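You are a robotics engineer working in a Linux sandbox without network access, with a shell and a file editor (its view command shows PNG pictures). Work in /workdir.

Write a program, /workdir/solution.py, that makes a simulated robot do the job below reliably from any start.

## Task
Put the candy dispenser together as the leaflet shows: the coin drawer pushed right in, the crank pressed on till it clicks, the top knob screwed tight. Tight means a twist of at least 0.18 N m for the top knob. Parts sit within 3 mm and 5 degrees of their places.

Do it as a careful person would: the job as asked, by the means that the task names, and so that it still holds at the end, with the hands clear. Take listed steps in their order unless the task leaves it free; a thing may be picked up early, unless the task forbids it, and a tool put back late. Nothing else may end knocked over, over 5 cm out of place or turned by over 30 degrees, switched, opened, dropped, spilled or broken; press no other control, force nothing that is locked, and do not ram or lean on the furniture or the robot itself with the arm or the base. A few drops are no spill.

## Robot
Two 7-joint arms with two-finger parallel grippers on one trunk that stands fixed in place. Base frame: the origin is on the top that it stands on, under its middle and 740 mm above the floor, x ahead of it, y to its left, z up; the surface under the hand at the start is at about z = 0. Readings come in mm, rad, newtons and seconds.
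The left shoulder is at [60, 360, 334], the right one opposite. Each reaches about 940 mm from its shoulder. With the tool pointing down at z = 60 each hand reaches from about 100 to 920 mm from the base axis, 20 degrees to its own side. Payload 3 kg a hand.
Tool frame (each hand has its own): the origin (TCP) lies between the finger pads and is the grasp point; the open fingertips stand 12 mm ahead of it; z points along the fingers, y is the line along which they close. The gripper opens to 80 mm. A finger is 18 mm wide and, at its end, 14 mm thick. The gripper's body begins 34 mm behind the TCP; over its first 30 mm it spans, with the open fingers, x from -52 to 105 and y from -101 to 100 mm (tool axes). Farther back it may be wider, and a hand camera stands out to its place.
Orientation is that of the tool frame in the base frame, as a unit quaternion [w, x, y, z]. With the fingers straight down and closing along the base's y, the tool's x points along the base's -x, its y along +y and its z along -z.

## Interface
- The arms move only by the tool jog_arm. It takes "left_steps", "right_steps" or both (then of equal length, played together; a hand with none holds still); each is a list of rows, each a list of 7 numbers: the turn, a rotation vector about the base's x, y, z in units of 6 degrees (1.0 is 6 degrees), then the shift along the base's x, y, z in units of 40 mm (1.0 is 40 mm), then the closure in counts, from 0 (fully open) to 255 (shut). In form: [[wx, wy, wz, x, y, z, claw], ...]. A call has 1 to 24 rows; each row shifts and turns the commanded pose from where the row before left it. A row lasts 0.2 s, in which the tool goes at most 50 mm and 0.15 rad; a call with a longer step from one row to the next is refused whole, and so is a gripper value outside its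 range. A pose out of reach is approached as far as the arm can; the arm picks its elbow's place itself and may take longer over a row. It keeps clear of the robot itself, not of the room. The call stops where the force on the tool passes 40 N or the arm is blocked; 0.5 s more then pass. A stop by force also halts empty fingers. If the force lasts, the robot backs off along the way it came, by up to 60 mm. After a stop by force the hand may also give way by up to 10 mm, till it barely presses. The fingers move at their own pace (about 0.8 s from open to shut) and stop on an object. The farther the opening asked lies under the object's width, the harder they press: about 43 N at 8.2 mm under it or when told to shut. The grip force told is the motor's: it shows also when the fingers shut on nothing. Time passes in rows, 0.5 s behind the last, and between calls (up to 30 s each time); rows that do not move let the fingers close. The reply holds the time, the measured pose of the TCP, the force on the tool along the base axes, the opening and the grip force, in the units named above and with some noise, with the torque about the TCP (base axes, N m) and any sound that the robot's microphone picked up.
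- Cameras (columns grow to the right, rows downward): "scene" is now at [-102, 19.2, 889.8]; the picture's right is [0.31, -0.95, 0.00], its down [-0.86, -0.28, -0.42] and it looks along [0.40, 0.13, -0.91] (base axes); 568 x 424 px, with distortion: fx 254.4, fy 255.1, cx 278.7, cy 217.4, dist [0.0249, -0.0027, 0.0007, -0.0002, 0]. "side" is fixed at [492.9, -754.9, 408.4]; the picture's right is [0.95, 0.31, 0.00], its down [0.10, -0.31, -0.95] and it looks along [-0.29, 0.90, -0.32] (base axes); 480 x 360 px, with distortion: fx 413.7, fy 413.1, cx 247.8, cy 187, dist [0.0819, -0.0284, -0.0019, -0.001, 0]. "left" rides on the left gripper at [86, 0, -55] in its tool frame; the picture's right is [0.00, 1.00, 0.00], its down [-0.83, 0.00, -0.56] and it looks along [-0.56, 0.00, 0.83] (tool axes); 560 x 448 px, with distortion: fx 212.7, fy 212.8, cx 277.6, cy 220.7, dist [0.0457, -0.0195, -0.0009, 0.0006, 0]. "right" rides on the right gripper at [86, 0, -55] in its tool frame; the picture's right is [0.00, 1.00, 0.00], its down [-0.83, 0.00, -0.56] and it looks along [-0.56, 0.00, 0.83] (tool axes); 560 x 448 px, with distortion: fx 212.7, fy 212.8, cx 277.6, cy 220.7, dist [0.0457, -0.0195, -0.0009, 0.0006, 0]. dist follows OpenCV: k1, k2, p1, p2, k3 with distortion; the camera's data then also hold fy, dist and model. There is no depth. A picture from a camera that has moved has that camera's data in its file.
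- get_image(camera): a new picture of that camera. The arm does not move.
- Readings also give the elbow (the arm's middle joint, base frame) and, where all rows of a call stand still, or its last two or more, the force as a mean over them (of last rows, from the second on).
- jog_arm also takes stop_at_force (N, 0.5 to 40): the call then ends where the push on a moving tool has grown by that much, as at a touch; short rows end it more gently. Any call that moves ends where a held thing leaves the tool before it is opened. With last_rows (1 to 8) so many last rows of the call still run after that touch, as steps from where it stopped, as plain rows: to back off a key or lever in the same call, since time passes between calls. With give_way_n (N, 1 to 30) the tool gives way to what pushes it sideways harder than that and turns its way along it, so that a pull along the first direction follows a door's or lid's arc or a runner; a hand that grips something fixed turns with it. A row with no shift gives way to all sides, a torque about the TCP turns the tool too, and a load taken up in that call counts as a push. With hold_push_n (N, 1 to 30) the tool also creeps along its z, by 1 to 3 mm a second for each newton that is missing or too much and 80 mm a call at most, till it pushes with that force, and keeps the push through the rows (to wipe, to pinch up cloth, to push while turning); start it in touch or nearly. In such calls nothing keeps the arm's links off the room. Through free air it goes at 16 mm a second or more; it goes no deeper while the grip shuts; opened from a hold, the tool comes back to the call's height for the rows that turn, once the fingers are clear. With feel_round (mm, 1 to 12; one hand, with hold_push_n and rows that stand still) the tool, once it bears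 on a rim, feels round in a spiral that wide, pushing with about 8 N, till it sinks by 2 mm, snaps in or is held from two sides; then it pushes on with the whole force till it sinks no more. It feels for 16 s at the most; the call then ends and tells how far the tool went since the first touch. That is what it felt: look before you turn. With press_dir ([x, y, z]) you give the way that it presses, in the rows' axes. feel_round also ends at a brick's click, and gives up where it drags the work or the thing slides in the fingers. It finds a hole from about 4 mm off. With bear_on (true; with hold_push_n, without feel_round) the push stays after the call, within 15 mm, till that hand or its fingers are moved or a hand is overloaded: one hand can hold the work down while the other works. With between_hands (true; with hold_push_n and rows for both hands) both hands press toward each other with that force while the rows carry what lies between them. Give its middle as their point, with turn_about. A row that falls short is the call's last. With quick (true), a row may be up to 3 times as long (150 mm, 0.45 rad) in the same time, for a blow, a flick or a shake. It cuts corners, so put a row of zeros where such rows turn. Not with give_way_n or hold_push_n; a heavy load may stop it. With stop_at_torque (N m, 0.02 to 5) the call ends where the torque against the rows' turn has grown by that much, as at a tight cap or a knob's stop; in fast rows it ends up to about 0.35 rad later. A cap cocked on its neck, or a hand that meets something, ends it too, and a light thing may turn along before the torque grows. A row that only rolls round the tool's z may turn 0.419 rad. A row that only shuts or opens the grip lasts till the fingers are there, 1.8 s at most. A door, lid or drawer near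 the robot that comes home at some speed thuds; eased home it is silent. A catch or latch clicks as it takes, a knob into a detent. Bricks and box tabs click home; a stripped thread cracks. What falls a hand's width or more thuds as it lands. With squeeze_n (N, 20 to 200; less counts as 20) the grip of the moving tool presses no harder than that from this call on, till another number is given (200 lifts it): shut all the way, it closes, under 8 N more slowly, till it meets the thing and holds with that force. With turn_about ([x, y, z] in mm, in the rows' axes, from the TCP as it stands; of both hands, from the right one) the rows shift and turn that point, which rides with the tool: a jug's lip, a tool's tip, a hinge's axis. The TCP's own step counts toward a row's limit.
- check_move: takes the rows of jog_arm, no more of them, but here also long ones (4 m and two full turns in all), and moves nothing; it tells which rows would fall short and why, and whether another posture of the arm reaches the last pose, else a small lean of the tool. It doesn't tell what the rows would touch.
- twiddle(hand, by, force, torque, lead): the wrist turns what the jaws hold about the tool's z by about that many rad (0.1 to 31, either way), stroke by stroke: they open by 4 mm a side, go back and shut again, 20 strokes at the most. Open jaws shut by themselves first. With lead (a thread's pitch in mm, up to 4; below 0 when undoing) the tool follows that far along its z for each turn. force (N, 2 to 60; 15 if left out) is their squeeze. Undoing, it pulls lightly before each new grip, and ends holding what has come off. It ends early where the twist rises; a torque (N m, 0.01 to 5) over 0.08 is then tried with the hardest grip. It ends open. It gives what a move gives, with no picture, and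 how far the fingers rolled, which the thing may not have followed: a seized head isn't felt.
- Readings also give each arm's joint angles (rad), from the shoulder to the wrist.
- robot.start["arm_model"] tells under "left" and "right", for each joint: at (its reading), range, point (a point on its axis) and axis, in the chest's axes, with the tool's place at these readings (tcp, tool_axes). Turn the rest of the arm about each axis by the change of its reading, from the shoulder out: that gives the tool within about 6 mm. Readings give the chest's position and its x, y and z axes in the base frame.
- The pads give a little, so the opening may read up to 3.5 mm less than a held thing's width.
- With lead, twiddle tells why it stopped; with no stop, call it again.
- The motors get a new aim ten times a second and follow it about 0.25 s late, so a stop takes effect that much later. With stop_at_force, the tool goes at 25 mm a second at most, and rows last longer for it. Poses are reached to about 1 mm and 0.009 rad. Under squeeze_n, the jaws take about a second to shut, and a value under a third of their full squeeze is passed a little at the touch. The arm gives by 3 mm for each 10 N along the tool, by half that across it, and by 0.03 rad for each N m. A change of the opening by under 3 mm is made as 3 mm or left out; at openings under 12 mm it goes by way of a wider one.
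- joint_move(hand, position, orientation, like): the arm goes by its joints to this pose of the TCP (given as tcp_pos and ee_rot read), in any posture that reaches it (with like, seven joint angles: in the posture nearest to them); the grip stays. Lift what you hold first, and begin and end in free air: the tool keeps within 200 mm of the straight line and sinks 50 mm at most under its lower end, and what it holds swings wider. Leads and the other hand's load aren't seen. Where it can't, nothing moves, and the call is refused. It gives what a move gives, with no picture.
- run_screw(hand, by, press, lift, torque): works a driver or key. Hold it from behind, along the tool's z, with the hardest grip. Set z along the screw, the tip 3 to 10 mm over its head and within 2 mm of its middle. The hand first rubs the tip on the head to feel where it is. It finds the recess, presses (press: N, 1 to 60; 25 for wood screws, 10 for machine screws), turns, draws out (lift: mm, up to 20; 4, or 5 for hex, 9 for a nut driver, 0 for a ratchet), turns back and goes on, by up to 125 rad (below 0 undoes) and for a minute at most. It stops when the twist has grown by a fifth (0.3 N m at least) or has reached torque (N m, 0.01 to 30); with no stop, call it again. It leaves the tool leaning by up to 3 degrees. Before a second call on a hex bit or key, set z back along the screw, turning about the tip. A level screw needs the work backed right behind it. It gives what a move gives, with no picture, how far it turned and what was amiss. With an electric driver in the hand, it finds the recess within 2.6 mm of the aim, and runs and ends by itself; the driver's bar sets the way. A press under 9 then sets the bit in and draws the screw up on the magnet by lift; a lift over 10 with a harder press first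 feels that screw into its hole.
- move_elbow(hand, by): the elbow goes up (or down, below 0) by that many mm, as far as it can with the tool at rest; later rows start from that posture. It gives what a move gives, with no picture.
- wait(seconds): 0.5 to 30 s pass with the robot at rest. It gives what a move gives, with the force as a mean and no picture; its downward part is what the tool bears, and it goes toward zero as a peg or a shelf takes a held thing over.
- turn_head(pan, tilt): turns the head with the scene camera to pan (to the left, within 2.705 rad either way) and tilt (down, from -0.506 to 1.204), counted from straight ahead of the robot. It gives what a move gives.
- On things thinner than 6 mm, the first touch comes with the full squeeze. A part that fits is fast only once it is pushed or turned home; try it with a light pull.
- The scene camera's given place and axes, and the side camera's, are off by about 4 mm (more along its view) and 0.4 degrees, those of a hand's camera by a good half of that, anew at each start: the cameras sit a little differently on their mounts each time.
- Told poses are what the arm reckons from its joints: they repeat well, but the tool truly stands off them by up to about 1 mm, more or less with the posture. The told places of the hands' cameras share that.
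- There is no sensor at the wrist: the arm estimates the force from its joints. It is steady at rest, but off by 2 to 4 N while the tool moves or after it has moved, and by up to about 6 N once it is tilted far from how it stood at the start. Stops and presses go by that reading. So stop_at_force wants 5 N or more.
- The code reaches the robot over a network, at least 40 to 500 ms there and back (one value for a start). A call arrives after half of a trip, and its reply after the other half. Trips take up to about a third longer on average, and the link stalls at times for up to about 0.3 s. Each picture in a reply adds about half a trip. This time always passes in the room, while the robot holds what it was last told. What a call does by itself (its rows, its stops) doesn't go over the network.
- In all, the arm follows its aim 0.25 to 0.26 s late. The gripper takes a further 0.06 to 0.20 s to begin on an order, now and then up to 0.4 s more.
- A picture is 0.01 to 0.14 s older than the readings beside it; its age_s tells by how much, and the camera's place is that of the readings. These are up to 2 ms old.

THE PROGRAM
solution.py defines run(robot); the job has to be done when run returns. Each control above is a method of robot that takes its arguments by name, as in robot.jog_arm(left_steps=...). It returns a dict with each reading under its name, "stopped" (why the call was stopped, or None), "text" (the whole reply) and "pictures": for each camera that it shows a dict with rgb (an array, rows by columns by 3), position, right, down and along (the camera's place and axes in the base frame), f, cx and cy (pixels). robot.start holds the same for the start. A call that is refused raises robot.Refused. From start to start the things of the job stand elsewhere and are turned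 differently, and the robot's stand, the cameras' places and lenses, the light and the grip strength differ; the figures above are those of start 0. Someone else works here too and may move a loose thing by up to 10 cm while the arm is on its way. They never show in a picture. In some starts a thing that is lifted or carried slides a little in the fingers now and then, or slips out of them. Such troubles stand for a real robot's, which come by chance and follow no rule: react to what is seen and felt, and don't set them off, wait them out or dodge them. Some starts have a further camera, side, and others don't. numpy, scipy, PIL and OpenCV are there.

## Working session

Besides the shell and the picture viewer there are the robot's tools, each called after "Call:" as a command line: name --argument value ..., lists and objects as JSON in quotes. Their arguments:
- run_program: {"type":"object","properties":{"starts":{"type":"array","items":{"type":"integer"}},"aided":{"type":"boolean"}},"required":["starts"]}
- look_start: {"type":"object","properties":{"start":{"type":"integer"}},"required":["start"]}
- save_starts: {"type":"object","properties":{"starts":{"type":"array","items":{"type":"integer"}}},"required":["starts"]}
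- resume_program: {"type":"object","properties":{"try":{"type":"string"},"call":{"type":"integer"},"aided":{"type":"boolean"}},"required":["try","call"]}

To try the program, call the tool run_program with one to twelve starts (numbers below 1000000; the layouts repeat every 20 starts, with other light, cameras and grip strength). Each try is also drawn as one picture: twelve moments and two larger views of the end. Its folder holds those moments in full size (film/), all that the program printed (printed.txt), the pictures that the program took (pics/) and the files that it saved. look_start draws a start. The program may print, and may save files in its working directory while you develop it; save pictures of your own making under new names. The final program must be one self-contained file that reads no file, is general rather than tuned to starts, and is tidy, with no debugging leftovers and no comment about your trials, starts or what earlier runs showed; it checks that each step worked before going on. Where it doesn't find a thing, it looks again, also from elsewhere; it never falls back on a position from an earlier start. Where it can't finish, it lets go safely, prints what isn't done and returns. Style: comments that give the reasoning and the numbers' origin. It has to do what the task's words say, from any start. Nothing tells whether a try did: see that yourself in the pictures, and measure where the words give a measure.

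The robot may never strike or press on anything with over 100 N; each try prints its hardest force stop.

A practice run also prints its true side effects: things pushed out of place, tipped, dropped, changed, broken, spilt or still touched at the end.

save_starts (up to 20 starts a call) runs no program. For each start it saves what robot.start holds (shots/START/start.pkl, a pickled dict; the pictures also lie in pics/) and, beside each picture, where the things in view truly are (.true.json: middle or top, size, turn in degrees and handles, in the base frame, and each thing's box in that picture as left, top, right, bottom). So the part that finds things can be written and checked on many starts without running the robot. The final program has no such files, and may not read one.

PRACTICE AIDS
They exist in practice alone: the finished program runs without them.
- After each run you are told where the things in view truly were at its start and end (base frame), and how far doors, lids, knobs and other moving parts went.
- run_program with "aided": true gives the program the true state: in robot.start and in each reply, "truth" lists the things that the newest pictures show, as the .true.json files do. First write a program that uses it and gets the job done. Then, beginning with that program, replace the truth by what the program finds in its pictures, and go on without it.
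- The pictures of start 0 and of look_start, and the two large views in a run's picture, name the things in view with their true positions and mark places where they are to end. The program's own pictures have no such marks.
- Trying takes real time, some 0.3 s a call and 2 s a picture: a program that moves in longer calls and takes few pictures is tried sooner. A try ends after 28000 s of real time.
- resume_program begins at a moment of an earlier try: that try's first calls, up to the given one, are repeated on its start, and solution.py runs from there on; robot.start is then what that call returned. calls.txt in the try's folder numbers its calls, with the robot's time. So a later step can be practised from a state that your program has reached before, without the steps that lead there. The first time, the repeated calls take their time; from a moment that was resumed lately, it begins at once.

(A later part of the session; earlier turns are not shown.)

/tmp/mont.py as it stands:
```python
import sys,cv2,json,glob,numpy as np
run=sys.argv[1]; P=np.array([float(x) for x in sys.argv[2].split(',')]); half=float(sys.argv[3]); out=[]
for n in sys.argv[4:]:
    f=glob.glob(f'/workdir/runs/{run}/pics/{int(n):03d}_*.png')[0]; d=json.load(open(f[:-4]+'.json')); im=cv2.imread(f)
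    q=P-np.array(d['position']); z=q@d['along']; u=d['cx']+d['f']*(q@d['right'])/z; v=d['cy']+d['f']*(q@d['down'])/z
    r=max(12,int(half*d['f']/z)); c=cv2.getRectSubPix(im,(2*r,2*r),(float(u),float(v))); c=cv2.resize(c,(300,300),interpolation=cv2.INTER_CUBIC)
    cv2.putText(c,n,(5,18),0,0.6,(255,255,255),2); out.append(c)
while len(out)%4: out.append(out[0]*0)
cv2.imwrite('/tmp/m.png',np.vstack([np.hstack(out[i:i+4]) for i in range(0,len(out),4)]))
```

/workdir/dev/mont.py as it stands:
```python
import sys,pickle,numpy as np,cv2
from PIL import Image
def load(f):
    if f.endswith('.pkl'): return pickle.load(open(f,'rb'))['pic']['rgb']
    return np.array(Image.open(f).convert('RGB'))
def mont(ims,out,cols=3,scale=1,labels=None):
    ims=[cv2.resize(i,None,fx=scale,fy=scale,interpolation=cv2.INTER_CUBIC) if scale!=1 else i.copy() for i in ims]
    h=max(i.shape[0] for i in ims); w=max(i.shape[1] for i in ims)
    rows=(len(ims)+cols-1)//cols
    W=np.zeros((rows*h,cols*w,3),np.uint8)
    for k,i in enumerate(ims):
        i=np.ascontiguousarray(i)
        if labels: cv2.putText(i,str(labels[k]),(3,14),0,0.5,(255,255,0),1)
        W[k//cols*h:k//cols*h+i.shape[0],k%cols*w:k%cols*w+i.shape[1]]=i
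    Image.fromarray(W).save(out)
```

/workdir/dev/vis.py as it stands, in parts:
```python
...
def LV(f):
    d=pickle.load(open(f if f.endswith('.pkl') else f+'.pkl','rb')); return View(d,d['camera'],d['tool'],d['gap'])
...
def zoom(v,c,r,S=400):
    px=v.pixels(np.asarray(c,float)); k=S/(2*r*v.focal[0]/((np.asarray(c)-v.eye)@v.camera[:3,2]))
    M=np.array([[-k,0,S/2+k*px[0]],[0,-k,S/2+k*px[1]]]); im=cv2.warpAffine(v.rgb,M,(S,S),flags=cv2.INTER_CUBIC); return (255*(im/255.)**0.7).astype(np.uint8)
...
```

```bash
cd /workdir && cat src/77_station.py src/80_steps.py src/90_run.py
```

```text
# ---------------------------------------------------------------------------
# Where the base is worked on
# ---------------------------------------------------------------------------

BASE_RADIUS = 80.0   # to its corners
BASE_LIFT = 8.0      # it is carried so low that a slip does no harm


class Station:
    """A pose for the base, and the parts that must be moved out of the way first."""

    def __init__(self, frame, hindering, cost):
        self.frame, self.hindering, self.cost = frame, hindering, cost

    def reserved(self, rig):
        """The room that the base needs there and on its way."""
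        way = [between(rig.places["base"], self.frame, share) for share in np.linspace(0.0, 1.0, 8)]
        return [block(frame, radius=BASE_RADIUS + 10.0, top=30.0) for frame in way] + rig.base_blocks(self.frame)


def picking_cost(rig, name):
    """What it costs to get hold of the part at all. Mostly an upright hand will do."""
    return min((plan.cost for plan in grasping_plans(rig, name, enough=1.5)), default=math.inf)


def working_cost(rig, base, hindering=()):
    """How awkward the work is with the base at that pose; infinite if some of it cannot be done."""
    present, cost = rig.places, 0.0
    rig.places = {name: frame for name, frame in present.items() if name not in hindering} | {"base": base}
    try:
        # The gasket goes deepest down the rod and the globe is the bulkiest: where they can be seated, all can.
        for name in ("drawer", "crank", "gasket", "globe"):
            if name in present and cost < math.inf:
                cost += min(seating_costs(rig, name, present[name], base).values(), default=math.inf)
        for name, frame in rig.places.items():
            if name in PARTS and apart(frame, base)[0] < 230.0 and cost < math.inf:
                cost += 0.3 * picking_cost(rig, name)
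    finally:
        rig.places = present
    return cost


def stations(rig):
    """Stations at which a hand can get before the base's front, the most promising first."""
    present = rig.places["base"][:3, 3]
    spots = np.array([present] + [(x, y, 0.0) for x in range(210, 600, 25) for y in range(-500, 501, 25)])
    spots = spots[rig.on_table(spots, 130.0) & (np.linalg.norm(spots - present, axis=1) < 420.0)]
    ways = present + np.linspace(0.0, 1.0, 16)[:, None] * (spots[:, None] - present)
    frames = np.array([[shifted(twin, spot) for twin in spins(24)] for spot in spots])
    held = inverse(seating_grips("drawer", None)[0].tool)
    tools, load = frames @ route("drawer")[1] @ inverse(held), load_balls("drawer", held)

    def in_the_way(blocks, of_hand=True):
        room = room_left(ways[:, :, None], np.array([BASE_RADIUS]), blocks)
        # The base may stand close to a thing where it is, so long as it moves away from it.
        blocked = (room < np.minimum(room[:, :1] - 1.0, 10.0)).any(1) | (room[:, -1] < 15.0)
        return blocked[:, None] | (of_hand & (rig.arms[0].hand_room(tools, 32.0, load, blocks) < 8.0))

    fixed = rig.blocks(("base", *PARTS))
    costs = np.where(in_the_way(fixed + rig.fixed) | ~rig.on_table(tools[..., :3, 3], 20.0), math.inf,
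                     np.linalg.norm(spots - present, axis=1)[:, None] / 200.0)
    hinders = {name: in_the_way(rig.blocks_of(name), name != "drawer") for name in rig.places if name in PARTS}
    for name, hindered in hinders.items():   # the globe is best left alone: it is bulky, and rolls
        costs[hindered] += (6.0 if name == "globe" else 2.0) + 0.3 * picking_cost(rig, name)
    order = [k for k in zip(*np.unravel_index(np.argsort(costs, None), costs.shape)) if costs[k] < math.inf]
    found = {}
    for first in range(0, len(order), 300):
        batch = order[first:first + 300]
        if len(found) > 60 and costs[batch[0]] > sorted(found.values())[30]:
            break
        for plan in rig.plans([[tools[k]] for k in batch], gap=32.0, load=load, blocks=fixed):
            found.setdefault(batch[plan.index], costs[batch[plan.index]] + 3.0 * plan.cost)
    return [Station(frames[k], [name for name in hinders if hinders[name][k]], costs[k])
            for k in sorted(found, key=found.get)]


def carrying_plans(rig, goal):
    """Plans that take the base by its rod and set it down at `goal`."""
    present, ways = rig.places["base"], []
    for tool in rod_tools(present, (0,)):
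        end = goal @ inverse(present) @ tool
        ways.append([overhead(tool), tool, shifted(tool, BASE_LIFT * UP), shifted(end, BASE_LIFT * UP),
                     end, overhead(end)])
    return rig.plans(ways, gap=ROD_OPENING, load=NO_LOAD, blocks=rig.blocks(("base",)))


def best_station(rig, content):
    """The best station; None if the work costs less than `content` where the base is, or nothing is better."""
    least, best, tried = working_cost(rig, rig.places["base"]), None, []
    log("here", least)  #DBG
    for station in stations(rig) if least > content else []:
        if any(np.all(np.less(apart(station.frame, other), (40.0, 0.3))) for other in tried):
            continue
        tried.append(station.frame)
        plans = carrying_plans(rig, station.frame)
        cost = station.cost + plans[0].cost + working_cost(rig, station.frame, station.hindering) if plans else math.inf
        log("station", station.frame[:2, 3], round(bearing(station.frame[:3, 0]) / DEG), station.hindering, round(station.cost, 1), round(cost, 1))  #DBG
        if cost + 1.0 < least:
            least, best = cost + 1.0, station
        if least < 5.0 + 0.6 * len(tried):
            break
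    if least == math.inf:
        raise Trouble("there is no place for the base at which the hands can work")
    return best


# ---------------------------------------------------------------------------
# Taking a part, laying it down, and moving the base
# ---------------------------------------------------------------------------

def measure_held(arm, view):
    """Where the part sits in the hand. Between flat pads it can slide along them and turn about their line."""
    edges, held, to_part = PARTS[arm.holds].raised_edges, arm.held, inverse(arm.held)

    def shape(eye, up):
        return edges(carry(to_part, eye), to_part[:3, :3] @ up).placed(held)

    spread = [1.5, 0.3, 1.5, 0.01, 0.03, 0.01]
    found = fit([view], shape, view.tool, spread, reach=(4, 2.5, 1.5, 1.5))
    starts = [(x, 0.0, z, 0.0, 0.0, 0.0) for x, z in ((4, 0), (-4, 0), (0, 4), (0, -3), (0, 8))]
    starts += [(0.0, 0.0, 0.0, 0.0, swing, 0.0) for swing in (0.15, -0.15, 0.35, -0.35)]
    slid = max((fit([view], shape, nudged(view.tool, np.array(start)), 3 * np.array(spread)) for start in starts),
               key=lambda other: other.support)
    log("in hand", arm.holds, arm.gap, *[(round(f.support, 2), f.count, (inverse(view.tool) @ f.frame)[:3, 3], turn_vector((inverse(view.tool) @ f.frame)[:3, :3]) / DEG) for f in (found, slid)], at=(arm.holds, view.tool @ held))  #DBG
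    if slid.support > found.support + (0.3 if arm.holds == "crank" else 0.15):   # its chrome shows few true edges
        found = slid
    frame = found.frame @ held
    if arm.holds in ("wheel", "guard"):   # a round hub can also roll between them
        frame = fit([view], edges, frame, [0.3, 0.3, 0.3, 0.0, 0.0, 0.2], reach=(9, 6, 4, 2.5, 1.5, 1.5)).frame
    return inverse(view.tool) @ frame


def check_grip(arm, view):
    """Follow a small slide of the part in the fingers; after a large one, its way must be planned anew."""
    held, arm.held = arm.held, measure_held(arm, view)
    if any(np.greater(apart(held, arm.held), (6.0, 0.1))):
        raise Trouble("it slid in the fingers")


def come_down(arm, tool, back=UP):
    """Go on to a pose against the way `back`, the last stretch by feel; gives how far short of it something was met."""
    arm.advance(shifted(tool, 26.0 * unit(back)), pace=1.5 * SLOW, rest=1)
    arm.way_back.insert(0, arm.tool)
    short = arm.creep(tool, force=8.0, pace=2.5)
    if not short and not arm.holds and apart(arm.tool, tool)[0] > 0.7:
        arm.settle(tool)
    return short


def shut_on(rig, arm, name, grip, tool):
    """Shut the jaws on a part for which `tool` is the exact pose.

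    They line it up between them, so the hand's small error counts only along the pads.
    """
    error = inverse(arm.tool) @ tool
    arm.held = pose(error[:3, 3] * [1.0, 0.0, 1.0], turn(turn_vector(error[:3, :3]) * ASIDE)) @ inverse(grip.tool)
    if not arm.seize(name, grip.width):
        arm.grip(grip.opening)   # as they came, so that nothing stays wedged between them
        raise Trouble("the jaws did not shut on it")
    del rig.places[name], rig.missing[name]


def look_closely(rig, arm, name):
    """The part's pose as seen from just before the grip. One that lies askew has just been measured from all round."""
    if is_askew(name, rig.places[name]):
        return rig.places[name]
    view = arm.look()
    found = measure_lying(name, [view], rig.places[name])
    log("lying", name, found.support, found.count, at=(name, found.frame))  #DBG
    # Dark edges in shadow show badly, so the pattern has a say too; but it cannot tell whether the globe stands.
    if found.support < 0.35 and (name == "globe" and not rig.setbacks or not check_place(rig, view, name)):
        raise Trouble("it is not where it was")
    return found.frame


def take(rig, name, plans):
    """Pick the part up by the best of the plans, after a close look. Gives that plan."""
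    rig.missing[name] = middle_of(name, rig.places[name])
    plan = rig.begin(plans)
    arm, (top, above, hover, tool) = plan.arm, plan.way
    log("take", name, arm.name, "lean", round(math.asin(tool[2, 0]) / DEG), "cost", plan.cost)  #DBG
    arm.set_gap(plan.grip.opening)
    arm.follow(top, rest=2)
    check_place(rig, arm.look(), name)
    arm.advance(above)
    arm.advance(hover, rest=2)
    frame = look_closely(rig, arm, name)
    back, tool = (hover - tool)[:3, 3], frame @ inverse(rig.places[name]) @ tool
    rig.places[name] = arm.came_from = frame
    if come_down(arm, tool, back) > 1.0:
        raise Trouble("a finger met something on the way down")
    shut_on(rig, arm, name, plan.grip, tool)
    arm.back_off()
    return plan


def lay_down(rig, arm, goals):
    """Lay what the hand holds on the table, at the first of these poses that it can get to."""
    name, grip = arm.holds, Grip(inverse(arm.held), min(arm.gap + 20.0, 80.0), arm.gap)
    offers = (pick_plans(rig, name, goal, [grip], [arm], 10.0) for goal in goals)
    _, above, hover, tool = rig.begin(next(filter(None, offers), [])).way
    arm.advance(above)
    arm.advance(hover)
    rolls = is_askew(name, arm.came_from)   # so it must not be dragged, and has to be found anew
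    if come_down(arm, shifted(tool, 0.5 * UP), UP if rolls else (hover - tool)[:3, 3]) > 14.0:
        raise Trouble("something lies where it was to be laid down")
    rig.places[name] = tool @ arm.held
    log("laid", name, round(tilt_of(rig.places[name]) / DEG), "lean", round(math.asin(tool[2, 0]) / DEG), "short", apart(arm.tool, tool)[0], at=(name, rig.places[name]))  #DBG
    if rolls:
        rig.missing[name] = middle_of(name, rig.places.pop(name))
        del arm.way_back[0]   # the way out leads along the fingers
    arm.release()
    arm.back_off()


def put_back(rig, arm):
    """Lay what the hand holds where it came from, or else on any free spot."""
    name, frame = arm.holds, arm.came_from
    spots = free_spots(rig, name, frame[:3, 3], rig.places["base"])
    goals = [goal for spot in spots for goal in turns_on_table(name, frame, spot)]
    lay_down(rig, arm, [frame] * (rig.setbacks < 3 and not is_askew(name, frame)) + goals)


def move_part(rig, name, base, reserved=()):
    """Lay the part where it can be picked up with a grip that seats it. Neighbours that hem it in go first."""
    frame = rig.places[name]
    distances = {other: apart(rig.places[other], frame)[0] for other in rig.places if other in PARTS and other != name}
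    neighbours = sorted((other for other in distances if distances[other] < 200.0), key=distances.get)
    plans = fetch_plans(rig, name, base, reserved)
    while neighbours and not plans:
        other = neighbours.pop(0)
        aside = fetch_plans(rig, other, base, [*reserved, block(frame, radius=150.0, top=30.0)])
        if aside:
            plan = take(rig, other, aside)
            lay_down(rig, plan.arm, [plan.goal])
            plans = fetch_plans(rig, name, base, reserved)
    plan = take(rig, name, plans)
    lay_down(rig, plan.arm, [plan.goal])


def pick_up(rig, name):
    """Take the part with a grip that can seat it. Gives the arm."""
    for _ in range(3):
        costs = seating_costs(rig, name, rig.places[name], rig.places["base"])
        plans = direct_plans(rig, name, rig.places[name], costs)
        if plans:
            return take(rig, name, plans).arm
        if costs:
            move_part(rig, name, rig.places["base"])
        else:
            place_base(rig)
    raise Trouble("no grip on it would bring it to its seat")


def carry_base(rig, goal):
    """Take the base by its rod and set it down at `goal`."""
    plan = rig.begin(carrying_plans(rig, goal))
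    arm, (top, tool, lifted, arrived, end, _), planned = plan.arm, plan.way, rig.places["base"]
    arm.set_gap(ROD_OPENING)
    arm.follow(top, rest=2)
    shift = (measure_base(rig, [arm.look()]) - planned)[:3, 3]
    rig.missing["base"] = planned[:3, 3]
    come_down(arm, shifted(tool, shift))
    if not arm.seize("base", 6.0):
        raise Trouble("the jaws did not shut on the base's rod")
    arm.way_back, rig.missing["base"] = [], goal[:3, 3]
    arm.settle(shifted(lifted, shift), pace=SLOW / 2)   # the arm gives under its weight
    arm.follow(arrived, pace=1.5 * SLOW, rest=1)
    arm.follow(end, pace=CREEP)
    rig.places["base"] = goal
    arm.release()
    arm.back_off()
    find_again(rig, "base")   # it may have turned in the grip


def place_base(rig):
    """See that the base stands where the hands can get at its front and over its rod."""
    for content in (5.0, 9.0, 14.0):
        station = best_station(rig, content)
        if station is None:
            return
        for name in station.hindering:
            move_part(rig, name, station.frame, station.reserved(rig))
        if any(np.greater(apart(station.frame, rig.places["base"]), (10.0, 0.1))):
            carry_base(rig, station.frame)


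# ---------------------------------------------------------------------------
# The job
# ---------------------------------------------------------------------------

TRIES = 12   # for each step


def put_on(rig, name):
    if name not in rig.built:
        arm = next((arm for arm in rig.arms if arm.holds == name), None) or pick_up(rig, name)
        {"drawer": insert_drawer, "crank": press_crank}.get(name, stack)(rig, arm)


def recover(rig):
    """After a setback: get the hands clear, and find what may have moved."""
    for arm in rig.arms:
        if not arm.holds and arm.claw == 255.0:
            arm.release()
    clear_out(rig)
    for arm in rig.arms:
        # A part gets a second chance in the same grip; then it is taken anew.
        if arm.holds and (rig.setbacks % 2 == 0 or "base" in rig.missing):
            put_back(rig, arm)
    for name in sorted(rig.missing):
        # What was lost over the rod may have slid down onto its seat.
        over_rod = name in LET_GO and math.dist(rig.missing[name][:2], rig.places["base"][:2, 3]) < 60.0
        view = view_from(rig, rig.places["base"][:2, 3]) if over_rod and name not in rig.places else None
        if view and sits(rig, name, view):
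            rig.built.append(name)
            del rig.missing[name]
        else:
            find_again(rig, name)
    for _ in range(6):   # a part on its top takes several grips to right, and the globe tends to roll back
        for name in [name for name in rig.places if is_askew(name, rig.places[name])][:1]:
            move_part(rig, name, rig.places["base"])
            for laid in sorted(rig.missing):
                find_again(rig, laid)


def give_up(rig):
    """Leave the hands empty and clear, as far as that can still be done."""
    for rig.setbacks in range(TRIES):
        try:
            clear_out(rig)
            for arm in rig.arms:
                if arm.holds:
                    put_back(rig, arm)
            return
        except (Trouble, rig.robot.Refused):
            continue


def persist(rig, step):
    """Do a step, if need be in several tries."""
    rig.ruled_out = []
    for arm in rig.arms:
        arm.barred = []
    for rig.setbacks in range(TRIES):
        try:
            if rig.setbacks:
                recover(rig)
            return step(rig)
        except (Trouble, rig.robot.Refused) as trouble:
            log("SETBACK", trouble, dump=1)  #DBG
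            reason = trouble
    raise Trouble(reason)


def run(robot):
    rig = Rig(robot)
    steps = [("looking over the table", survey), ("placing the base", place_base)]
    for name, part in PARTS.items():
        steps.append((f"putting on the {part.title}", lambda rig, name=name: put_on(rig, name)))
        if name == "drawer":
            steps.append(("pushing the drawer home", push_drawer))
    steps.append(("tightening the knob", tighten_knob))
    try:
        while steps:
            log("STEP", steps[0][0])  #DBG
            persist(rig, steps[0][1])
            del steps[0]
        print("The candy dispenser is put together.")
    except Trouble as trouble:
        print(f"Not done: {', '.join(title for title, _ in steps)}. It failed because {trouble}.")
        give_up(rig)
    log("END")  #DBG
```

```bash
cd /workdir && cat dev/vis.py dev/uv.py dev/dump.py dev/ed.py dev/e60.py; cat dev/mkres.py dev/res.py; ls runs | tail -30
```

```text
import sys,glob,pickle,json; sys.path.insert(0,'/workdir/dev')
from mont import mont
for _f in sorted(glob.glob('/workdir/src/*.py')): exec(compile(open(_f).read(),_f,'exec'))
np.set_printoptions(precision=2,suppress=True,linewidth=200)
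def draw(view,shape,frame,size=None,scale=4,hide=True,flip=True,extra=()):
    e=shape(carry(inverse(frame),view.eye),frame[2,:3]).placed(frame)
    if hide: e=e.only(~view.hidden(e.point))
    px=view.pixels(e.point); px=px[view.inside(px)]
    if len(px)==0: px=np.array([view.centre])
    c=(px.min(0)+px.max(0))/2; r=max((px.max(0)-px.min(0)).max()/2*1.2,20)
    S=size or int(2*r*scale); s=S/(2*r)
    M=np.array([[s,0,S/2-s*c[0]],[0,s,S/2-s*c[1]]])
    im=cv2.warpAffine(view.rgb,M,(S,S),flags=cv2.INTER_CUBIC)
    for p in px@M[:,:2].T+M[:,2]: cv2.circle(im,(int(p[0]*16),int(p[1]*16)),16,(0,255,255),-1,cv2.LINE_AA,4)
    return im[::-1,::-1].copy() if flip else im
def told(pic): return pose(pic['position'],Rotation.from_matrix(np.array([pic['right'],pic['down'],pic['along']]).T).as_matrix())
def LV(f):
    d=pickle.load(open(f if f.endswith('.pkl') else f+'.pkl','rb')); return View(d,d['camera'],d['tool'],d['gap'])
def plane(v,o,a,b,ar,br,s,grid=None):
    u=np.arange(ar[0],ar[1],s); w=np.arange(br[1],br[0],-s)
    P=np.asarray(o,float)+u[None,:,None]*np.asarray(a,float)+w[:,None,None]*np.asarray(b,float)
    m=v.pixels(P).astype(np.float32)
    im=cv2.remap(v.rgb,m[...,0],m[...,1],cv2.INTER_CUBIC)
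    im=(255*(im/255.)**0.6).astype(np.uint8)
    if grid:
        ov=im.copy()
        for g in np.arange(np.ceil(ar[0]/grid)*grid,ar[1],grid):
            X=int(round((g-ar[0])/s)); cv2.line(ov,(X,0),(X,im.shape[0]),(0,255,255),1)
        for g in np.arange(np.ceil(br[0]/grid)*grid,br[1],grid):
            Y=int(round((br[1]-g)/s)); cv2.line(ov,(0,Y),(im.shape[1],Y),(0,255,255),1)
        im=cv2.addWeighted(im,0.75,ov,0.25,0)
        for g in np.arange(np.ceil(ar[0]/grid/2)*grid*2,ar[1],grid*2): cv2.putText(im,'%g'%g,(int((g-ar[0])/s)-8,im.shape[0]-4),0,0.35,(255,255,0),1)
        for g in np.arange(np.ceil(br[0]/grid/2)*grid*2,br[1],grid*2): cv2.putText(im,'%g'%g,(0,int((br[1]-g)/s)+4),0,0.35,(255,255,0),1)
    return im
def side(v,c,ar,br,s,grid=5):
    d=np.asarray(c,float)-v.eye; a=level(bearing(d)-math.pi/2); return plane(v,c,a,UP,ar,br,s,grid)
def zoom(v,c,r,S=400):
    px=v.pixels(np.asarray(c,float)); k=S/(2*r*v.focal[0]/((np.asarray(c)-v.eye)@v.camera[:3,2]))
    M=np.array([[-k,0,S/2+k*px[0]],[0,-k,S/2+k*px[1]]]); im=cv2.warpAffine(v.rgb,M,(S,S),flags=cv2.INTER_CUBIC); return (255*(im/255.)**0.7).astype(np.uint8)
def log(*a,at=None):
    if VERB: print('   ',*['%.2f'%x if isinstance(x,(float,np.floating)) else x for x in a],flush=True)
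import os; VERB=os.environ.get('V')
# views from a try's own pics/ folder (needs shots/START/start.pkl from save_starts)
exec(open('/workdir/dev/dump.py').read())
_M={}
def UV(run,n,gap=80.):
    st=int(run.split('start')[1]); f=glob.glob(f'/workdir/runs/{run}/pics/{n:03d}_*.png')[0]; hand=f[:-4].split('_')[-1]
    if (st,hand) not in _M:
        s=pickle.load(open(f'/workdir/shots/{st}/start.pkl','rb')); p=s['pictures'][hand]
        tool=pose(s[hand+'_tcp_pos'],Rotation.from_quat(np.roll(s[hand+'_ee_rot'],-1)).as_matrix())
        _M[st,hand]=(inverse(tool)@told(p),true_mount(p,s[hand+'_finger_gap']).frame)
    d=json.load(open(f[:-4]+'.json')); d['rgb']=cv2.imread(f)[...,::-1].copy()
    tool=told(d)@inverse(_M[st,hand][0]); return View(d,tool@_M[st,hand][1],tool,gap)
exec(open('/workdir/dev/vis.py').read())
import time
def log(*a,**k): print(*a)
class Stub:
    class Refused(Exception): pass
def load(f):
    d=pickle.load(open('/workdir/runs/'+f+'.pkl','rb')); r=Stub(); r.start=d['start']; g=Rig(r); g.reply=d['reply']
    for k in('places','built','missing','table','setbacks'): setattr(g,k,d[k])
    for a,m in zip(g.arms,d['arms']): a.__dict__.update(m)
    return g,d['plan']
def sub(f,a,b):
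    f='/workdir/src/'+f; s=open(f).read(); assert s.count(a)==1,(f,a,s.count(a)); open(f,'w').write(s.replace(a,b))

def overturn(rig,name):
    frame=rig.places[name]; picks={}
    grips=[g for g in fetching_grips(name,frame,(-32,51)) if name!='drawer' or g.width==15.]
    for p in pick_plans(rig,name,frame,grips): picks.setdefault((p.arm,p.grip),p)
    picks=list(picks.values()); found=None
    if name in('wheel','guard'): picks=[p for p in picks if abs(p.grip.tool[1,1])>0.99]
    spots=free_spots(rig,name,frame[:3,3],rig.places['base'])[:4]
    for h in (10,25,40,55,70):
        for spot in spots:
            for a in range(0,360,60):
                for sg in ((-1,) if name=='drawer' else (-1,1)):
                    goal=shifted(grounded(name,spot,spin(a*DEG)@turn(sg*122*DEG*ASIDE)),h*UP)
                    for p in picks[:8]:
                        if not found and pick_plans(rig,name,goal,[p.grip],[p.arm],2.): found=(p,goal)
            if found: break
        if found: break
    if not found: raise Trouble('no drop')
    log('TRUTH','height',h)
    arm=take(rig,name,[found[0]]).arm
    _,above,hover,tool=rig.begin(pick_plans(rig,name,found[1],[found[0].grip],[arm],2.)).way
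    arm.advance(above); arm.advance(hover); arm.advance(tool,pace=SLOW); arm.holds=None; arm.grip(80.)
    arm.jog([arm.row()]*3); arm.back_off()
    rig.missing[name]=middle_of(name,found[1])
def truth(rig,name,tag):
    view_from(rig,rig.missing[name] if name in rig.missing else rig.places[name][:3,3]); t=_S['T'][name]; log('TRUTH',tag,name,t['centre'],t['tilt'])
def run(robot):
    rig=Rig(robot); survey(rig)
    for name in ('dome','drawer','wheel','guard'):
        try:
            overturn(rig,name); truth(rig,name,'dropped'); rig.setbacks=1; find_again(rig,name); rig.setbacks=0
            log('TRUTH','lies',name,tilt_of(rig.places[name])/DEG)
        except Trouble as e:
            log('SETBACK','drop',name,e); clear_out(rig); rig.places.setdefault(name,pose(np.array(_S['T'][name]['centre'])*[1,1,0])); rig.missing.clear()
    view_from(rig,(380,0)); log('END')
# usage: mkres.py RUN VIEW [until] [pushed] [prep code]   -> writes dev/state.py
import sys,pickle,glob,numpy as np
run,view=sys.argv[1],int(sys.argv[2]); until=sys.argv[3] if len(sys.argv)>3 else None
pushed=len(sys.argv)>4 and sys.argv[4]=='1'; prep=sys.argv[5] if len(sys.argv)>5 else 'pass'
d=pickle.load(open('/workdir/runs/%s/v%03d.pkl'%(run,view),'rb')); mounts={}
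for f in sorted(glob.glob('/workdir/runs/%s/v*.pkl'%run)):
    e=pickle.load(open(f,'rb'))
    n=e.get('arm') or ('right' if e['other'][0][0][1]>0 else 'left')
    mounts[n]=(np.linalg.inv(e['tool'])@e['camera']).tolist()
st=dict(table=d['table'].tolist(),places={k:v.tolist() for k,v in d['places'].items()},built=d['built'],mounts=mounts,held=None if d['held'] is None else d['held'].tolist(),holds=d['holds'])
open('/workdir/dev/state.py','w').write('\nSTATE=%r\nUNTIL=%r\nPUSHED=%r\ndef PREP(rig):\n    %s\n'%(st,until,pushed,prep))
print(d['built'],list(d['places']),d['holds'],list(mounts))

# resume helper: rebuild the rig's knowledge from a saved view, and go on with the steps from there
def restore(robot,run_dir,view,mounts=None):
    rig=Rig(robot); d=STATE
    rig.table=np.array(d['table'],np.float32); rig.places={k:np.array(v) for k,v in d['places'].items()}; rig.built=list(d['built'])
    for a in rig.arms: a.mount=np.array(d['mounts'][a.name])
    return rig
def run(robot):
    rig=restore(robot,None,None)
    PREP(rig)
    steps=[("placing the base", place_base)] if 'drawer' not in rig.built else []
    for name, part in PARTS.items():
        steps.append((f"putting on the {part.title}", lambda rig, name=name: put_on(rig, name)))
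        if name == "drawer" and not PUSHED: steps.append(("pushing the drawer home", push_drawer))
        if name==UNTIL!='knob': break
    else: steps.append(("tightening the knob", tighten_knob))
    for t,s in steps:
        log('STEP',t); persist(rig,s)
    log('END')
049_start156
050_start154
051_start154
051_start156
052_start151
053_start151
054_start141
055_start158
055_start159
055_start160
055_start161
055_start162
055_start163
055_start164
055_start165
055_start166
055_start167
056_start165
057_start168
057_start169
057_start170
057_start171
057_start172
057_start173
057_start174
057_start175
057_start176
057_start177
059_start154
059_start156
```

```bash
cd /workdir && cat src/85_front.py src/87_stack.py
```

```text
# ---------------------------------------------------------------------------
# The drawer and the crank
# ---------------------------------------------------------------------------

def come_before(rig, plan):
    """Come down before the base's front to the plan's third pose, with a look from the first and one from there."""
    arm, planned = plan.arm, rig.places["base"]
    arm.follow(plan.way[0], rest=2)
    move = measure_base(rig, [arm.past_load(arm.look())]) @ inverse(planned)
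    arm.follow(move @ plan.way[1], rest=1)
    arm.advance(move @ plan.way[2], pace=BRISK, rest=2)
    view = arm.look()
    measure_base(rig, [arm.past_load(view)])
    return view


def hold_base(rig, work):
    """Press the base down by its rod with the other hand: alone, it slides at about 8 N."""
    plan = rig.begin(holding_plans(rig, work, rig.places["base"]))
    arm, (_, hover, tool) = plan.arm, plan.way
    log("holder", arm.name, "lean", round(math.asin(tool[2, 0]) / DEG), plan.cost)  #DBG
    arm.set_gap(ROD_OPENING)
    arm.follow(plan.way[0])
    if come_down(arm, tool, (hover - tool)[:3, 3]) > 3.0 or not arm.seize("base", 6.0):
        raise Trouble("the other hand did not get hold of the rod")
    arm.jog([arm.row()] * 8, hold_push_n=25.0, press_dir=[0.0, 0.0, -1.0], bear_on=True)


def clear_out(rig):
    """Take the hands away from the work. One that holds the base waits till the other is off the front."""
    for arm in rig.arms:
        if arm.other.holds == "base" and arm.way_back and apart(arm.tool, arm.way_back[0])[0] < 70.0:
            arm.follow(arm.way_back.pop(0), pace=SLOW)
    for arm in sorted(rig.arms, key=lambda arm: -arm.tool[2, 3]):
        if arm.holds == "base":
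            arm.relax(-UP)
            arm.holds = None
            arm.grip(ROD_OPENING)
        try:
            arm.back_off()
        except Trouble:   # where the robot will not go straight on, its joints may find a way
            if rig.reply["stopped"] or not rig.park(arm):
                raise
            arm.way_back = []


def insert_drawer(rig, arm):
    """Feed the drawer into its slot as far as the hand can go."""
    grip = seating_grips("drawer", None)[0]
    come_before(rig, rig.begin(seat_plans(rig, "drawer", rig.places["base"], arm.held, arm.gap, [arm])))
    waiting = [arm.tool] + arm.way_back

    # The slot leaves a millimetre. Gripped anew on the table before it, the drawer is level and at a known height.
    doorstep = rig.places["base"] @ route("drawer")[1]
    if come_down(arm, shifted(doorstep @ inverse(arm.held), 0.7 * UP)) > 20.0:
        raise Trouble("something lies before the base")
    rig.places["drawer"], rig.missing["drawer"] = doorstep, doorstep[:3, 3]
    arm.release()
    view = arm.look()
    lying = measure_lying("drawer", [view], doorstep)
    log("doorstep", lying.support, (inverse(doorstep) @ lying.frame)[:3, 3], at=("drawer", lying.frame))  #DBG
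    base = measure_base(rig, [view.past(load_balls("drawer", doorstep))])
    tool = doorstep @ pose((inverse(doorstep) @ lying.frame)[0, 3] * AHEAD) @ grip.tool
    arm.follow(shifted(tool, 5.0 * UP), pace=SLOW / 2)
    arm.settle(tool, pace=CREEP)
    shut_on(rig, arm, "drawer", grip, tool)

    # It is aimed at the middle of the slot's play, and where it catches, a little beside that.
    arm.follow(shifted(arm.tool, PARTS["drawer"].seat[2, 3] * UP), pace=SLOW / 2)
    for aside, rise in ((0.0, 0.7), (0.0, 0.7), (0.0, 1.4), (0.9, 0.7), (-0.9, 0.7), (0.0, 0.1)):
        before, deep = (base @ shifted(stop, [0.0, aside, rise]) @ inverse(arm.held) for stop in route("drawer")[2:])
        arm.settle(before)
        arm.way_back = [before] + waiting
        short = arm.creep(deep, pace=1.3)
        stood, base = base, measure_base(rig, [arm.past_load(arm.look())])
        log("deep", short, apart(stood, base)[0], arm.tool[2, 3] - tool[2, 3], at=("drawer", arm.tool @ arm.held))  #DBG
        if short + apart(stood, base)[0] < 12.0:
            arm.release()
            rig.built.append("drawer")
            return arm.back_off()
    raise Trouble("it did not go into its slot")


def push_drawer(rig):
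    """Push the drawer home with the shut fingertips, and measure how far it went."""
    start, end = pushing_tool(rig.places["base"], 40.0), pushing_tool(rig.places["base"], 0.0)
    plan = rig.begin(rig.plans([[overhead(start), overhead(start), start, end]], gap=0.0, load=NO_LOAD,
                               blocks=rig.blocks(("base",)), tall=rig.base_blocks(rig.places["base"])))
    arm = plan.arm
    arm.set_gap(0.0)
    come_before(rig, plan)
    if rig.setbacks:
        hold_base(rig, plan)
    arm.settle(pushing_tool(rig.places["base"], 36.0))
    arm.way_back.insert(0, arm.tool)
    # Pushed 5 mm too far, the base yields: it slides, and the drawer is sure to be at its stop.
    arm.creep(pushing_tool(rig.places["base"], -5.0), force=30.0 if rig.setbacks else 15.0)
    base = measure_base(rig, [arm.look()])
    out = (arm.tool - pushing_tool(base, 0.0))[:3, 3] @ base[:3, 0]
    log("out", out, arm.force, at=("drawer", base @ PARTS["drawer"].seat))  #DBG
    clear_out(rig)
    if abs(out) > 2.5:
        raise Trouble("it did not go right in")


def press_crank(rig, arm):
    """Press the crank onto its pin till it clicks, while the other hand holds the base."""
    plan = rig.begin(seat_plans(rig, "crank", rig.places["base"], arm.held, arm.gap, [arm]))
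    come_before(rig, plan)
    hold_base(rig, plan)
    view = arm.look()
    base = measure_base(rig, [arm.past_load(view)])
    check_grip(arm, view)
    before, seat = (base @ stop @ plan.twin @ inverse(arm.held) for stop in route("crank")[1:])
    inward = -base[:3, 0]
    arm.settle(before)
    arm.way_back.insert(0, before)
    rig.sounds = ""
    # The catch is met 1.2 mm short of home; a touch long before that is the pin's end.
    short = arm.creep(shifted(seat, 3.0 * inward), force=8.0, pace=1.0) - 3.0
    log("on pin", short, at=("crank", arm.tool @ arm.held))  #DBG
    if short > 4.5:
        arm.jog([arm.row()] * 8, hold_push_n=12.0, feel_round=4.0, press_dir=inward.tolist())
        short = (seat - arm.tool)[:3, 3] @ inward
        log("felt round", short, at=("crank", arm.tool @ arm.held))  #DBG
    for force in (14.0, 22.0, 30.0, 38.0):
        if short < 4.5 and not rig.clicked():
            arm.feel((4.0 + 0.3 * force) * inward, force, pace=0.7)   # the arm gives by 0.3 mm a newton
            log("push", force, rig.clicked())  #DBG
    if not rig.clicked():
        raise Trouble("it did not click")
    arm.relax(inward)
    arm.release()
    rig.built.append("crank")
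    arm.way_back[0] = shifted(arm.tool, -40.0 * inward)
    clear_out(rig)


# ---------------------------------------------------------------------------
# The parts that go over the rod
# ---------------------------------------------------------------------------

THREAD_START = 264.5   # the knob's height when it is set on; tight, it is 5.5 turns lower


def sight_rod(rig, arm, plan):
    """Look at the base and the held part from both lookouts. Gives the base's frame, moved under the rod's end."""
    views = []
    for lookout in plan.way[1:3]:
        arm.follow(lookout, pace=BRISK, rest=2)
        views.append(arm.look())
    clear = [arm.past_load(view) for view in views]
    base = measure_base(rig, clear)
    bottom = 260.0 if "dome" in rig.built else 232.0
    rod = fit(clear, lambda eye, up: rod_edges(eye, up, bottom), base, [1.5, 1.5, 0.0, 0.0, 0.0, 0.0],
              (4, 2.5, 1.5, 1.5))
    log("rod", (rod.frame - base)[:3, 3], rod.support, rod.count)  #DBG
    check_grip(arm, views[-1])
    return rod.frame if rod.support > 0.3 else base


def sight_seat(rig, view, base):
    """The base's frame, moved to the middle of the guard and then of the gasket, which show best from close by."""
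    for name in ("guard", "gasket"):
        if name in rig.built:
            seat = base @ PARTS[name].seat
            found = fit([view], PARTS[name].edges, seat, [2.0, 2.0, 0.3, 0.0, 0.0, 0.2 * (name == "guard")])
            log("seat", name, (found.frame - seat)[:3, 3], found.support, at=(name, found.frame))  #DBG
            if found.support > 0.3:
                base = shifted(base, (found.frame - seat)[:3, 3] * [1.0, 1.0, 0.0])
    return base


def turn_back(arm, seat):
    """A hub rolls between the pads on its way down the rod. Turn the part's holes back to where they belong."""
    for _ in range(3):
        error = wrap(bearing(seat[:3, 0]) - bearing((arm.tool @ measure_held(arm, arm.look()))[:3, 0]), 120 * DEG)
        log("rolled", error / DEG)  #DBG
        if abs(error) < 1.5 * DEG:
            return
        arm.jog(arm.rows(pose(), pose(rotation=spin(np.clip(error, -0.2, 0.2))), SLOW) + [arm.row()] * 2)


def stack(rig, arm):
    """Bring the part down over the rod, and let it go."""
    name = arm.holds
    plan = rig.begin(seat_plans(rig, name, rig.places["base"], arm.held, arm.gap, [arm]))
    base = sight_rod(rig, arm, plan)
    seat = PARTS[name].seat @ plan.twin
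    last = THREAD_START if name == "knob" else seat[2, 3] + LET_GO[name]

    def tool_at(height):
        return shifted(base @ seat, (height - seat[2, 3]) * UP) @ inverse(arm.held)

    arm.follow(tool_at(ROD_TOP + 20.0), pace=BRISK)
    if name in THREADED:
        arm.settle(tool_at(ROD_TOP + 4.0))
        height = ROD_TOP - 10.0 + arm.creep(tool_at(ROD_TOP - 10.0), pace=1.0)
        log("threading", height, at=(name, arm.tool @ arm.held))  #DBG
        # The knob stops on the thread 3.5 mm down; after a touch, heights read 1 to 2.7 mm too high.
        if height > (ROD_TOP if name == "knob" else ROD_TOP - 4.0):
            raise Trouble("its bore missed the rod")
        short = 0.0 if name == "knob" else arm.creep(tool_at(last), force=8.0, pace=2.0 if name == "dome" else 4.0)
    else:
        arm.follow(tool_at(last + 20.0), pace=1.5 * SLOW, rest=2)
        view = arm.look()
        if name != "ring":
            base = sight_seat(rig, arm.past_load(view) if name == "gasket" else view, base)
        check_grip(arm, view)
        arm.settle(tool_at(last + 10.0))
        short = arm.creep(tool_at(last))
        if name == "globe" and short > 2.0:   # its foot has met the gasket, in which it has 1.4 mm of play
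            arm.jog([arm.row()] * 8, hold_push_n=8.0, feel_round=3.0, press_dir=(-UP).tolist())
            arm.relax(-UP)
            short = (arm.tool - tool_at(last))[2, 3]
            log("felt round", short, at=(name, arm.tool @ arm.held))  #DBG
    log("down", short, at=(name, arm.tool @ arm.held))  #DBG
    if name in ("wheel", "guard"):   # these two slide the rest of the way by themselves
        turn_back(arm, base @ seat)
    elif short > 3.0:
        raise Trouble("it stopped short of its seat")
    let_go = arm.tool
    arm.release()
    rig.missing[name] = base[:3, 3]
    arm.follow(shifted(let_go, 65.0 * UP), pace=BRISK, rest=2, gently=16.0)
    if not sits(rig, name, arm.look()):
        if name not in ("wheel", "guard") and come_down(arm, let_go) < 3.0 and arm.seize(name, arm.width):
            del rig.missing[name]
        raise Trouble("it does not sit on its seat")
    rig.built.append(name)
    del rig.missing[name]
    arm.back_off()


def red_share(view, frame, points, z):
    """How much of these points, at that height in the frame, shows red; all of it if none shows."""
    points = carry(frame, np.column_stack([points, np.full(len(points), z)]))
    pixels = view.pixels(points[~view.hidden(points)])
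    log("red", view.sample(pixels[None], colour_kinds(view)["red"]).mean())  #DBG
    return view.sample(pixels[None], colour_kinds(view)["red"]).mean() if len(pixels) else 1.0


def sits(rig, name, view, tight=False):
    """Whether the part shows on its seat.

    The fit is good to 3 mm; where the part is absent, its support stays under 0.17.
    """
    seat = rig.places["base"] @ (pose(THREAD_START * UP) if name == "knob" and not tight else PARTS[name].seat)
    # The gasket's edges look like those of its empty groove and the knob's like the dome's hub, but those are red.
    if name == "gasket":
        return red_share(view, seat, hoops(44.5), 9.4) < 0.2
    if name == "knob" and red_share(view, seat, hoops(3, 6, 9), 23.0) > 0.4:
        return False
    found = fit([view], PARTS[name].raised_edges, seat, [1.5, 1.5, 3.0, 0.03, 0.03, 0.2 * (name in ("wheel", "guard"))])
    change = inverse(seat) @ found.frame
    log("seated", name, change[:3, 3], turn_vector(change[:3, :3]) / DEG, found.support, found.count, at=(name, seat))  #DBG
    return found.support > 0.2 and np.abs(change[:3, 3]).max() < 4.5 and tilt_of(change) < 5 * DEG


def twist(rig, arm, by, torque):
    """Turn the knob down by so many rad; tells whether that torque was reached first."""
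    rig.call("twiddle", hand=arm.name, by=by, force=40.0, torque=torque, lead=1.0)
    log("twiddle", torque, rig.reply["fingers rolled"], rig.reply["stopped"], arm.tool[:3, 3], at=("knob", rig.places["base"] @ PARTS["knob"].seat))  #DBG
    if "hold nothing" in (rig.reply["stopped"] or ""):
        rig.built.remove("knob")
        rig.missing["knob"] = rig.places["base"][:3, 3]
        raise Trouble("the knob is not on the rod")
    return "rose to the torque" in (rig.reply["stopped"] or "")


def tighten_knob(rig):
    """Screw the knob down, and twist it well past the torque that is asked for."""
    put_on(rig, "knob")
    grip = seating_grips("knob", None)[0]
    plan = rig.begin(seat_plans(rig, "knob", rig.places["base"], inverse(grip.tool), grip.width))
    arm = plan.arm
    arm.set_gap(grip.width + 18.0)
    arm.follow(plan.way[0], rest=2)
    base = measure_base(rig, [arm.look()])
    # Halfway down the thread, the pads have its head between them however far it has been turned.
    if come_down(arm, base @ shifted(PARTS["knob"].seat, 2.7 * UP) @ plan.twin @ grip.tool) > 3.0:
        raise Trouble("a finger met something on the way down")
    # It takes about 38 rad. The hand follows the thread, so after 48 it is set to the knob's height again.
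    # A weak grip slips short of 0.32 N m; it is then enough that 0.21 is met again at once.
    tight = (any(twist(rig, arm, 12.0, 0.21) for _ in range(4))
             and (twist(rig, arm, 1.0, 0.32) or twist(rig, arm, 1.0, 0.21)))
    arm.grip(grip.width + 18.0)
    arm.follow(shifted(arm.tool, 50.0 * UP), pace=BRISK, rest=2, gently=16.0)
    arm.way_back = []
    if not (tight and sits(rig, "knob", arm.look(), tight=True)):
        raise Trouble("the knob is not down and tight")
    arm.back_off()
    rig.park(arm)
```

```bash
cd /workdir && grep -n "TRUTH\|lies\|fallen\|SETBACK" runs/059_start154/log.txt runs/059_start156/log.txt | cut -c1-260; cat > /tmp/a.py <<'E'
exec(open('/workdir/dev/vis.py').read())
ims=[]
for r,vs,c in (('059_start154',range(9,13),(462,542,20)),('059_start156',range(18,22),(442,525,20))):
    row=[zoom(LV('runs/%s/v%03d'%(r,k)),c,70,350) for k in vs]
    ims.append(np.hstack(row))
for r,vs,c in (('059_start154',range(17,21),(572,180,10)),('059_start156',range(26,30),(590,256,10))):
    row=[zoom(LV('runs/%s/v%03d'%(r,k)),c,70,350) for k in vs]
    ims.append(np.hstack(row))
cv2.imwrite('/tmp/m.png',np.vstack(ims)[...,::-1])
E
python3 /tmp/a.py
```

```text
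runs/059_start154/log.txt:13:  21/ 24 v4 TRUTH height 55
runs/059_start154/log.txt:18:  84/ 26 v7 TRUTH dropped dome [462.0, 542.0, 14.0] 180
runs/059_start154/log.txt:23: 123/ 33 v12 fallen dome 4 0.15 [(0.67, 0), (0.66, 0), (0.32, 20)]
runs/059_start154/log.txt:24: 123/ 33 v12 lies dome 0 180 | true-est [  0.    0.2 -23.7] (old)
runs/059_start154/log.txt:25: 123/ 33 v12 TRUTH lies dome 0.32
runs/059_start154/log.txt:26: 123/ 33 v12 TRUTH height 25
runs/059_start154/log.txt:31: 170/ 35 v15 TRUTH dropped drawer [209.0, 439.0, 11.0] 0
runs/059_start154/log.txt:37: 218/ 83 v20 fallen drawer 4 0.52 [(0.76, 180), (0.71, 5), (0.7, 5), (0.69, 5), (0.68, 5)]
runs/059_start154/log.txt:38: 218/ 83 v20 lies drawer 178 0 | true-est [-365.2  260.    -0.3] yaw -130 (old)
runs/059_start154/log.txt:39: 218/ 83 v20 TRUTH lies drawer 178.49
runs/059_start154/log.txt:40: 218/ 83 v20 SETBACK drop wheel no drop
runs/059_start154/log.txt:41: 218/ 89 v20 TRUTH height 55
runs/059_start154/log.txt:45: 292/ 90 v23 TRUTH dropped guard [261.0, -148.0, 9.0] 0
runs/059_start154/log.txt:50: 339/110 v28 fallen guard 4 0.95 [(0.91, 0), (0.9, 0), (0.89, 0)]
runs/059_start154/log.txt:51: 339/110 v28 lies guard 0 0 | true-est [-57.4  94.4   0. ] yaw 5 (old)
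runs/059_start154/log.txt:52: 339/110 v28 TRUTH lies guard 0.00
runs/059_start156/log.txt:13:  22/ 25 v4 TRUTH height 55
runs/059_start156/log.txt:18:  97/ 26 v7 TRUTH dropped dome [442.0, 525.0, 14.0] 180
runs/059_start156/log.txt:37: 216/ 57 v21 fallen dome 4 0.14 [(0.7, 0), (0.69, 0), (0.24, 30), (0.21, 35)]
runs/059_start156/log.txt:38: 216/ 57 v21 lies dome 1 180 | true-est [  0.8  -0.2 -23.7]
runs/059_start156/log.txt:39: 216/ 57 v21 TRUTH lies dome 0.53
runs/059_start156/log.txt:40: 216/ 58 v21 TRUTH height 25
runs/059_start156/log.txt:45: 270/ 59 v24 TRUTH dropped drawer [590.0, 256.0, 10.0] 176
runs/059_start156/log.txt:50: 326/107 v29 fallen drawer 4 0.52 [(0.61, 180), (0.58, 5), (0.57, 5)]
runs/059_start156/log.txt:51: 326/107 v29 lies drawer 0 176 | true-est [-0.5 -1.  -1. ] yaw -179
runs/059_start156/log.txt:52: 326/107 v29 TRUTH lies drawer 0.00
runs/059_start156/log.txt:53: 326/111 v29 TRUTH height 70
runs/059_start156/log.txt:57: 411/112 v32 TRUTH dropped wheel [449.0, 403.0, 38.0] 90
runs/059_start156/log.txt:94: 582/176 v50 fallen wheel 4 0.04 [(0.19, 95), (0.19, 70), (0.18, 90), (0.18, 75), (0.18, 70), (0.17, 70)]
runs/059_start156/log.txt:95: 582/176 v50 SETBACK drop wheel the dispensing wheel does not show from close by
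runs/059_start156/log.txt:96: 582/183 v50 TRUTH height 55
runs/059_start156/log.txt:100: 646/184 v53 TRUTH dropped guard [424.0, -403.0, 9.0] 0
runs/059_start156/log.txt:104: 694/202 v58 fallen guard 4 0.63 [(0.64, 0), (0.63, 0), (0.62, 0), (0.59, 180), (0.58, 180)]
runs/059_start156/log.txt:105: 694/202 v58 lies guard 0 0 | true-est [ 0.2 -1.4  0. ] yaw 0
runs/059_start156/log.txt:106: 694/202 v58 TRUTH lies guard 0.00
```

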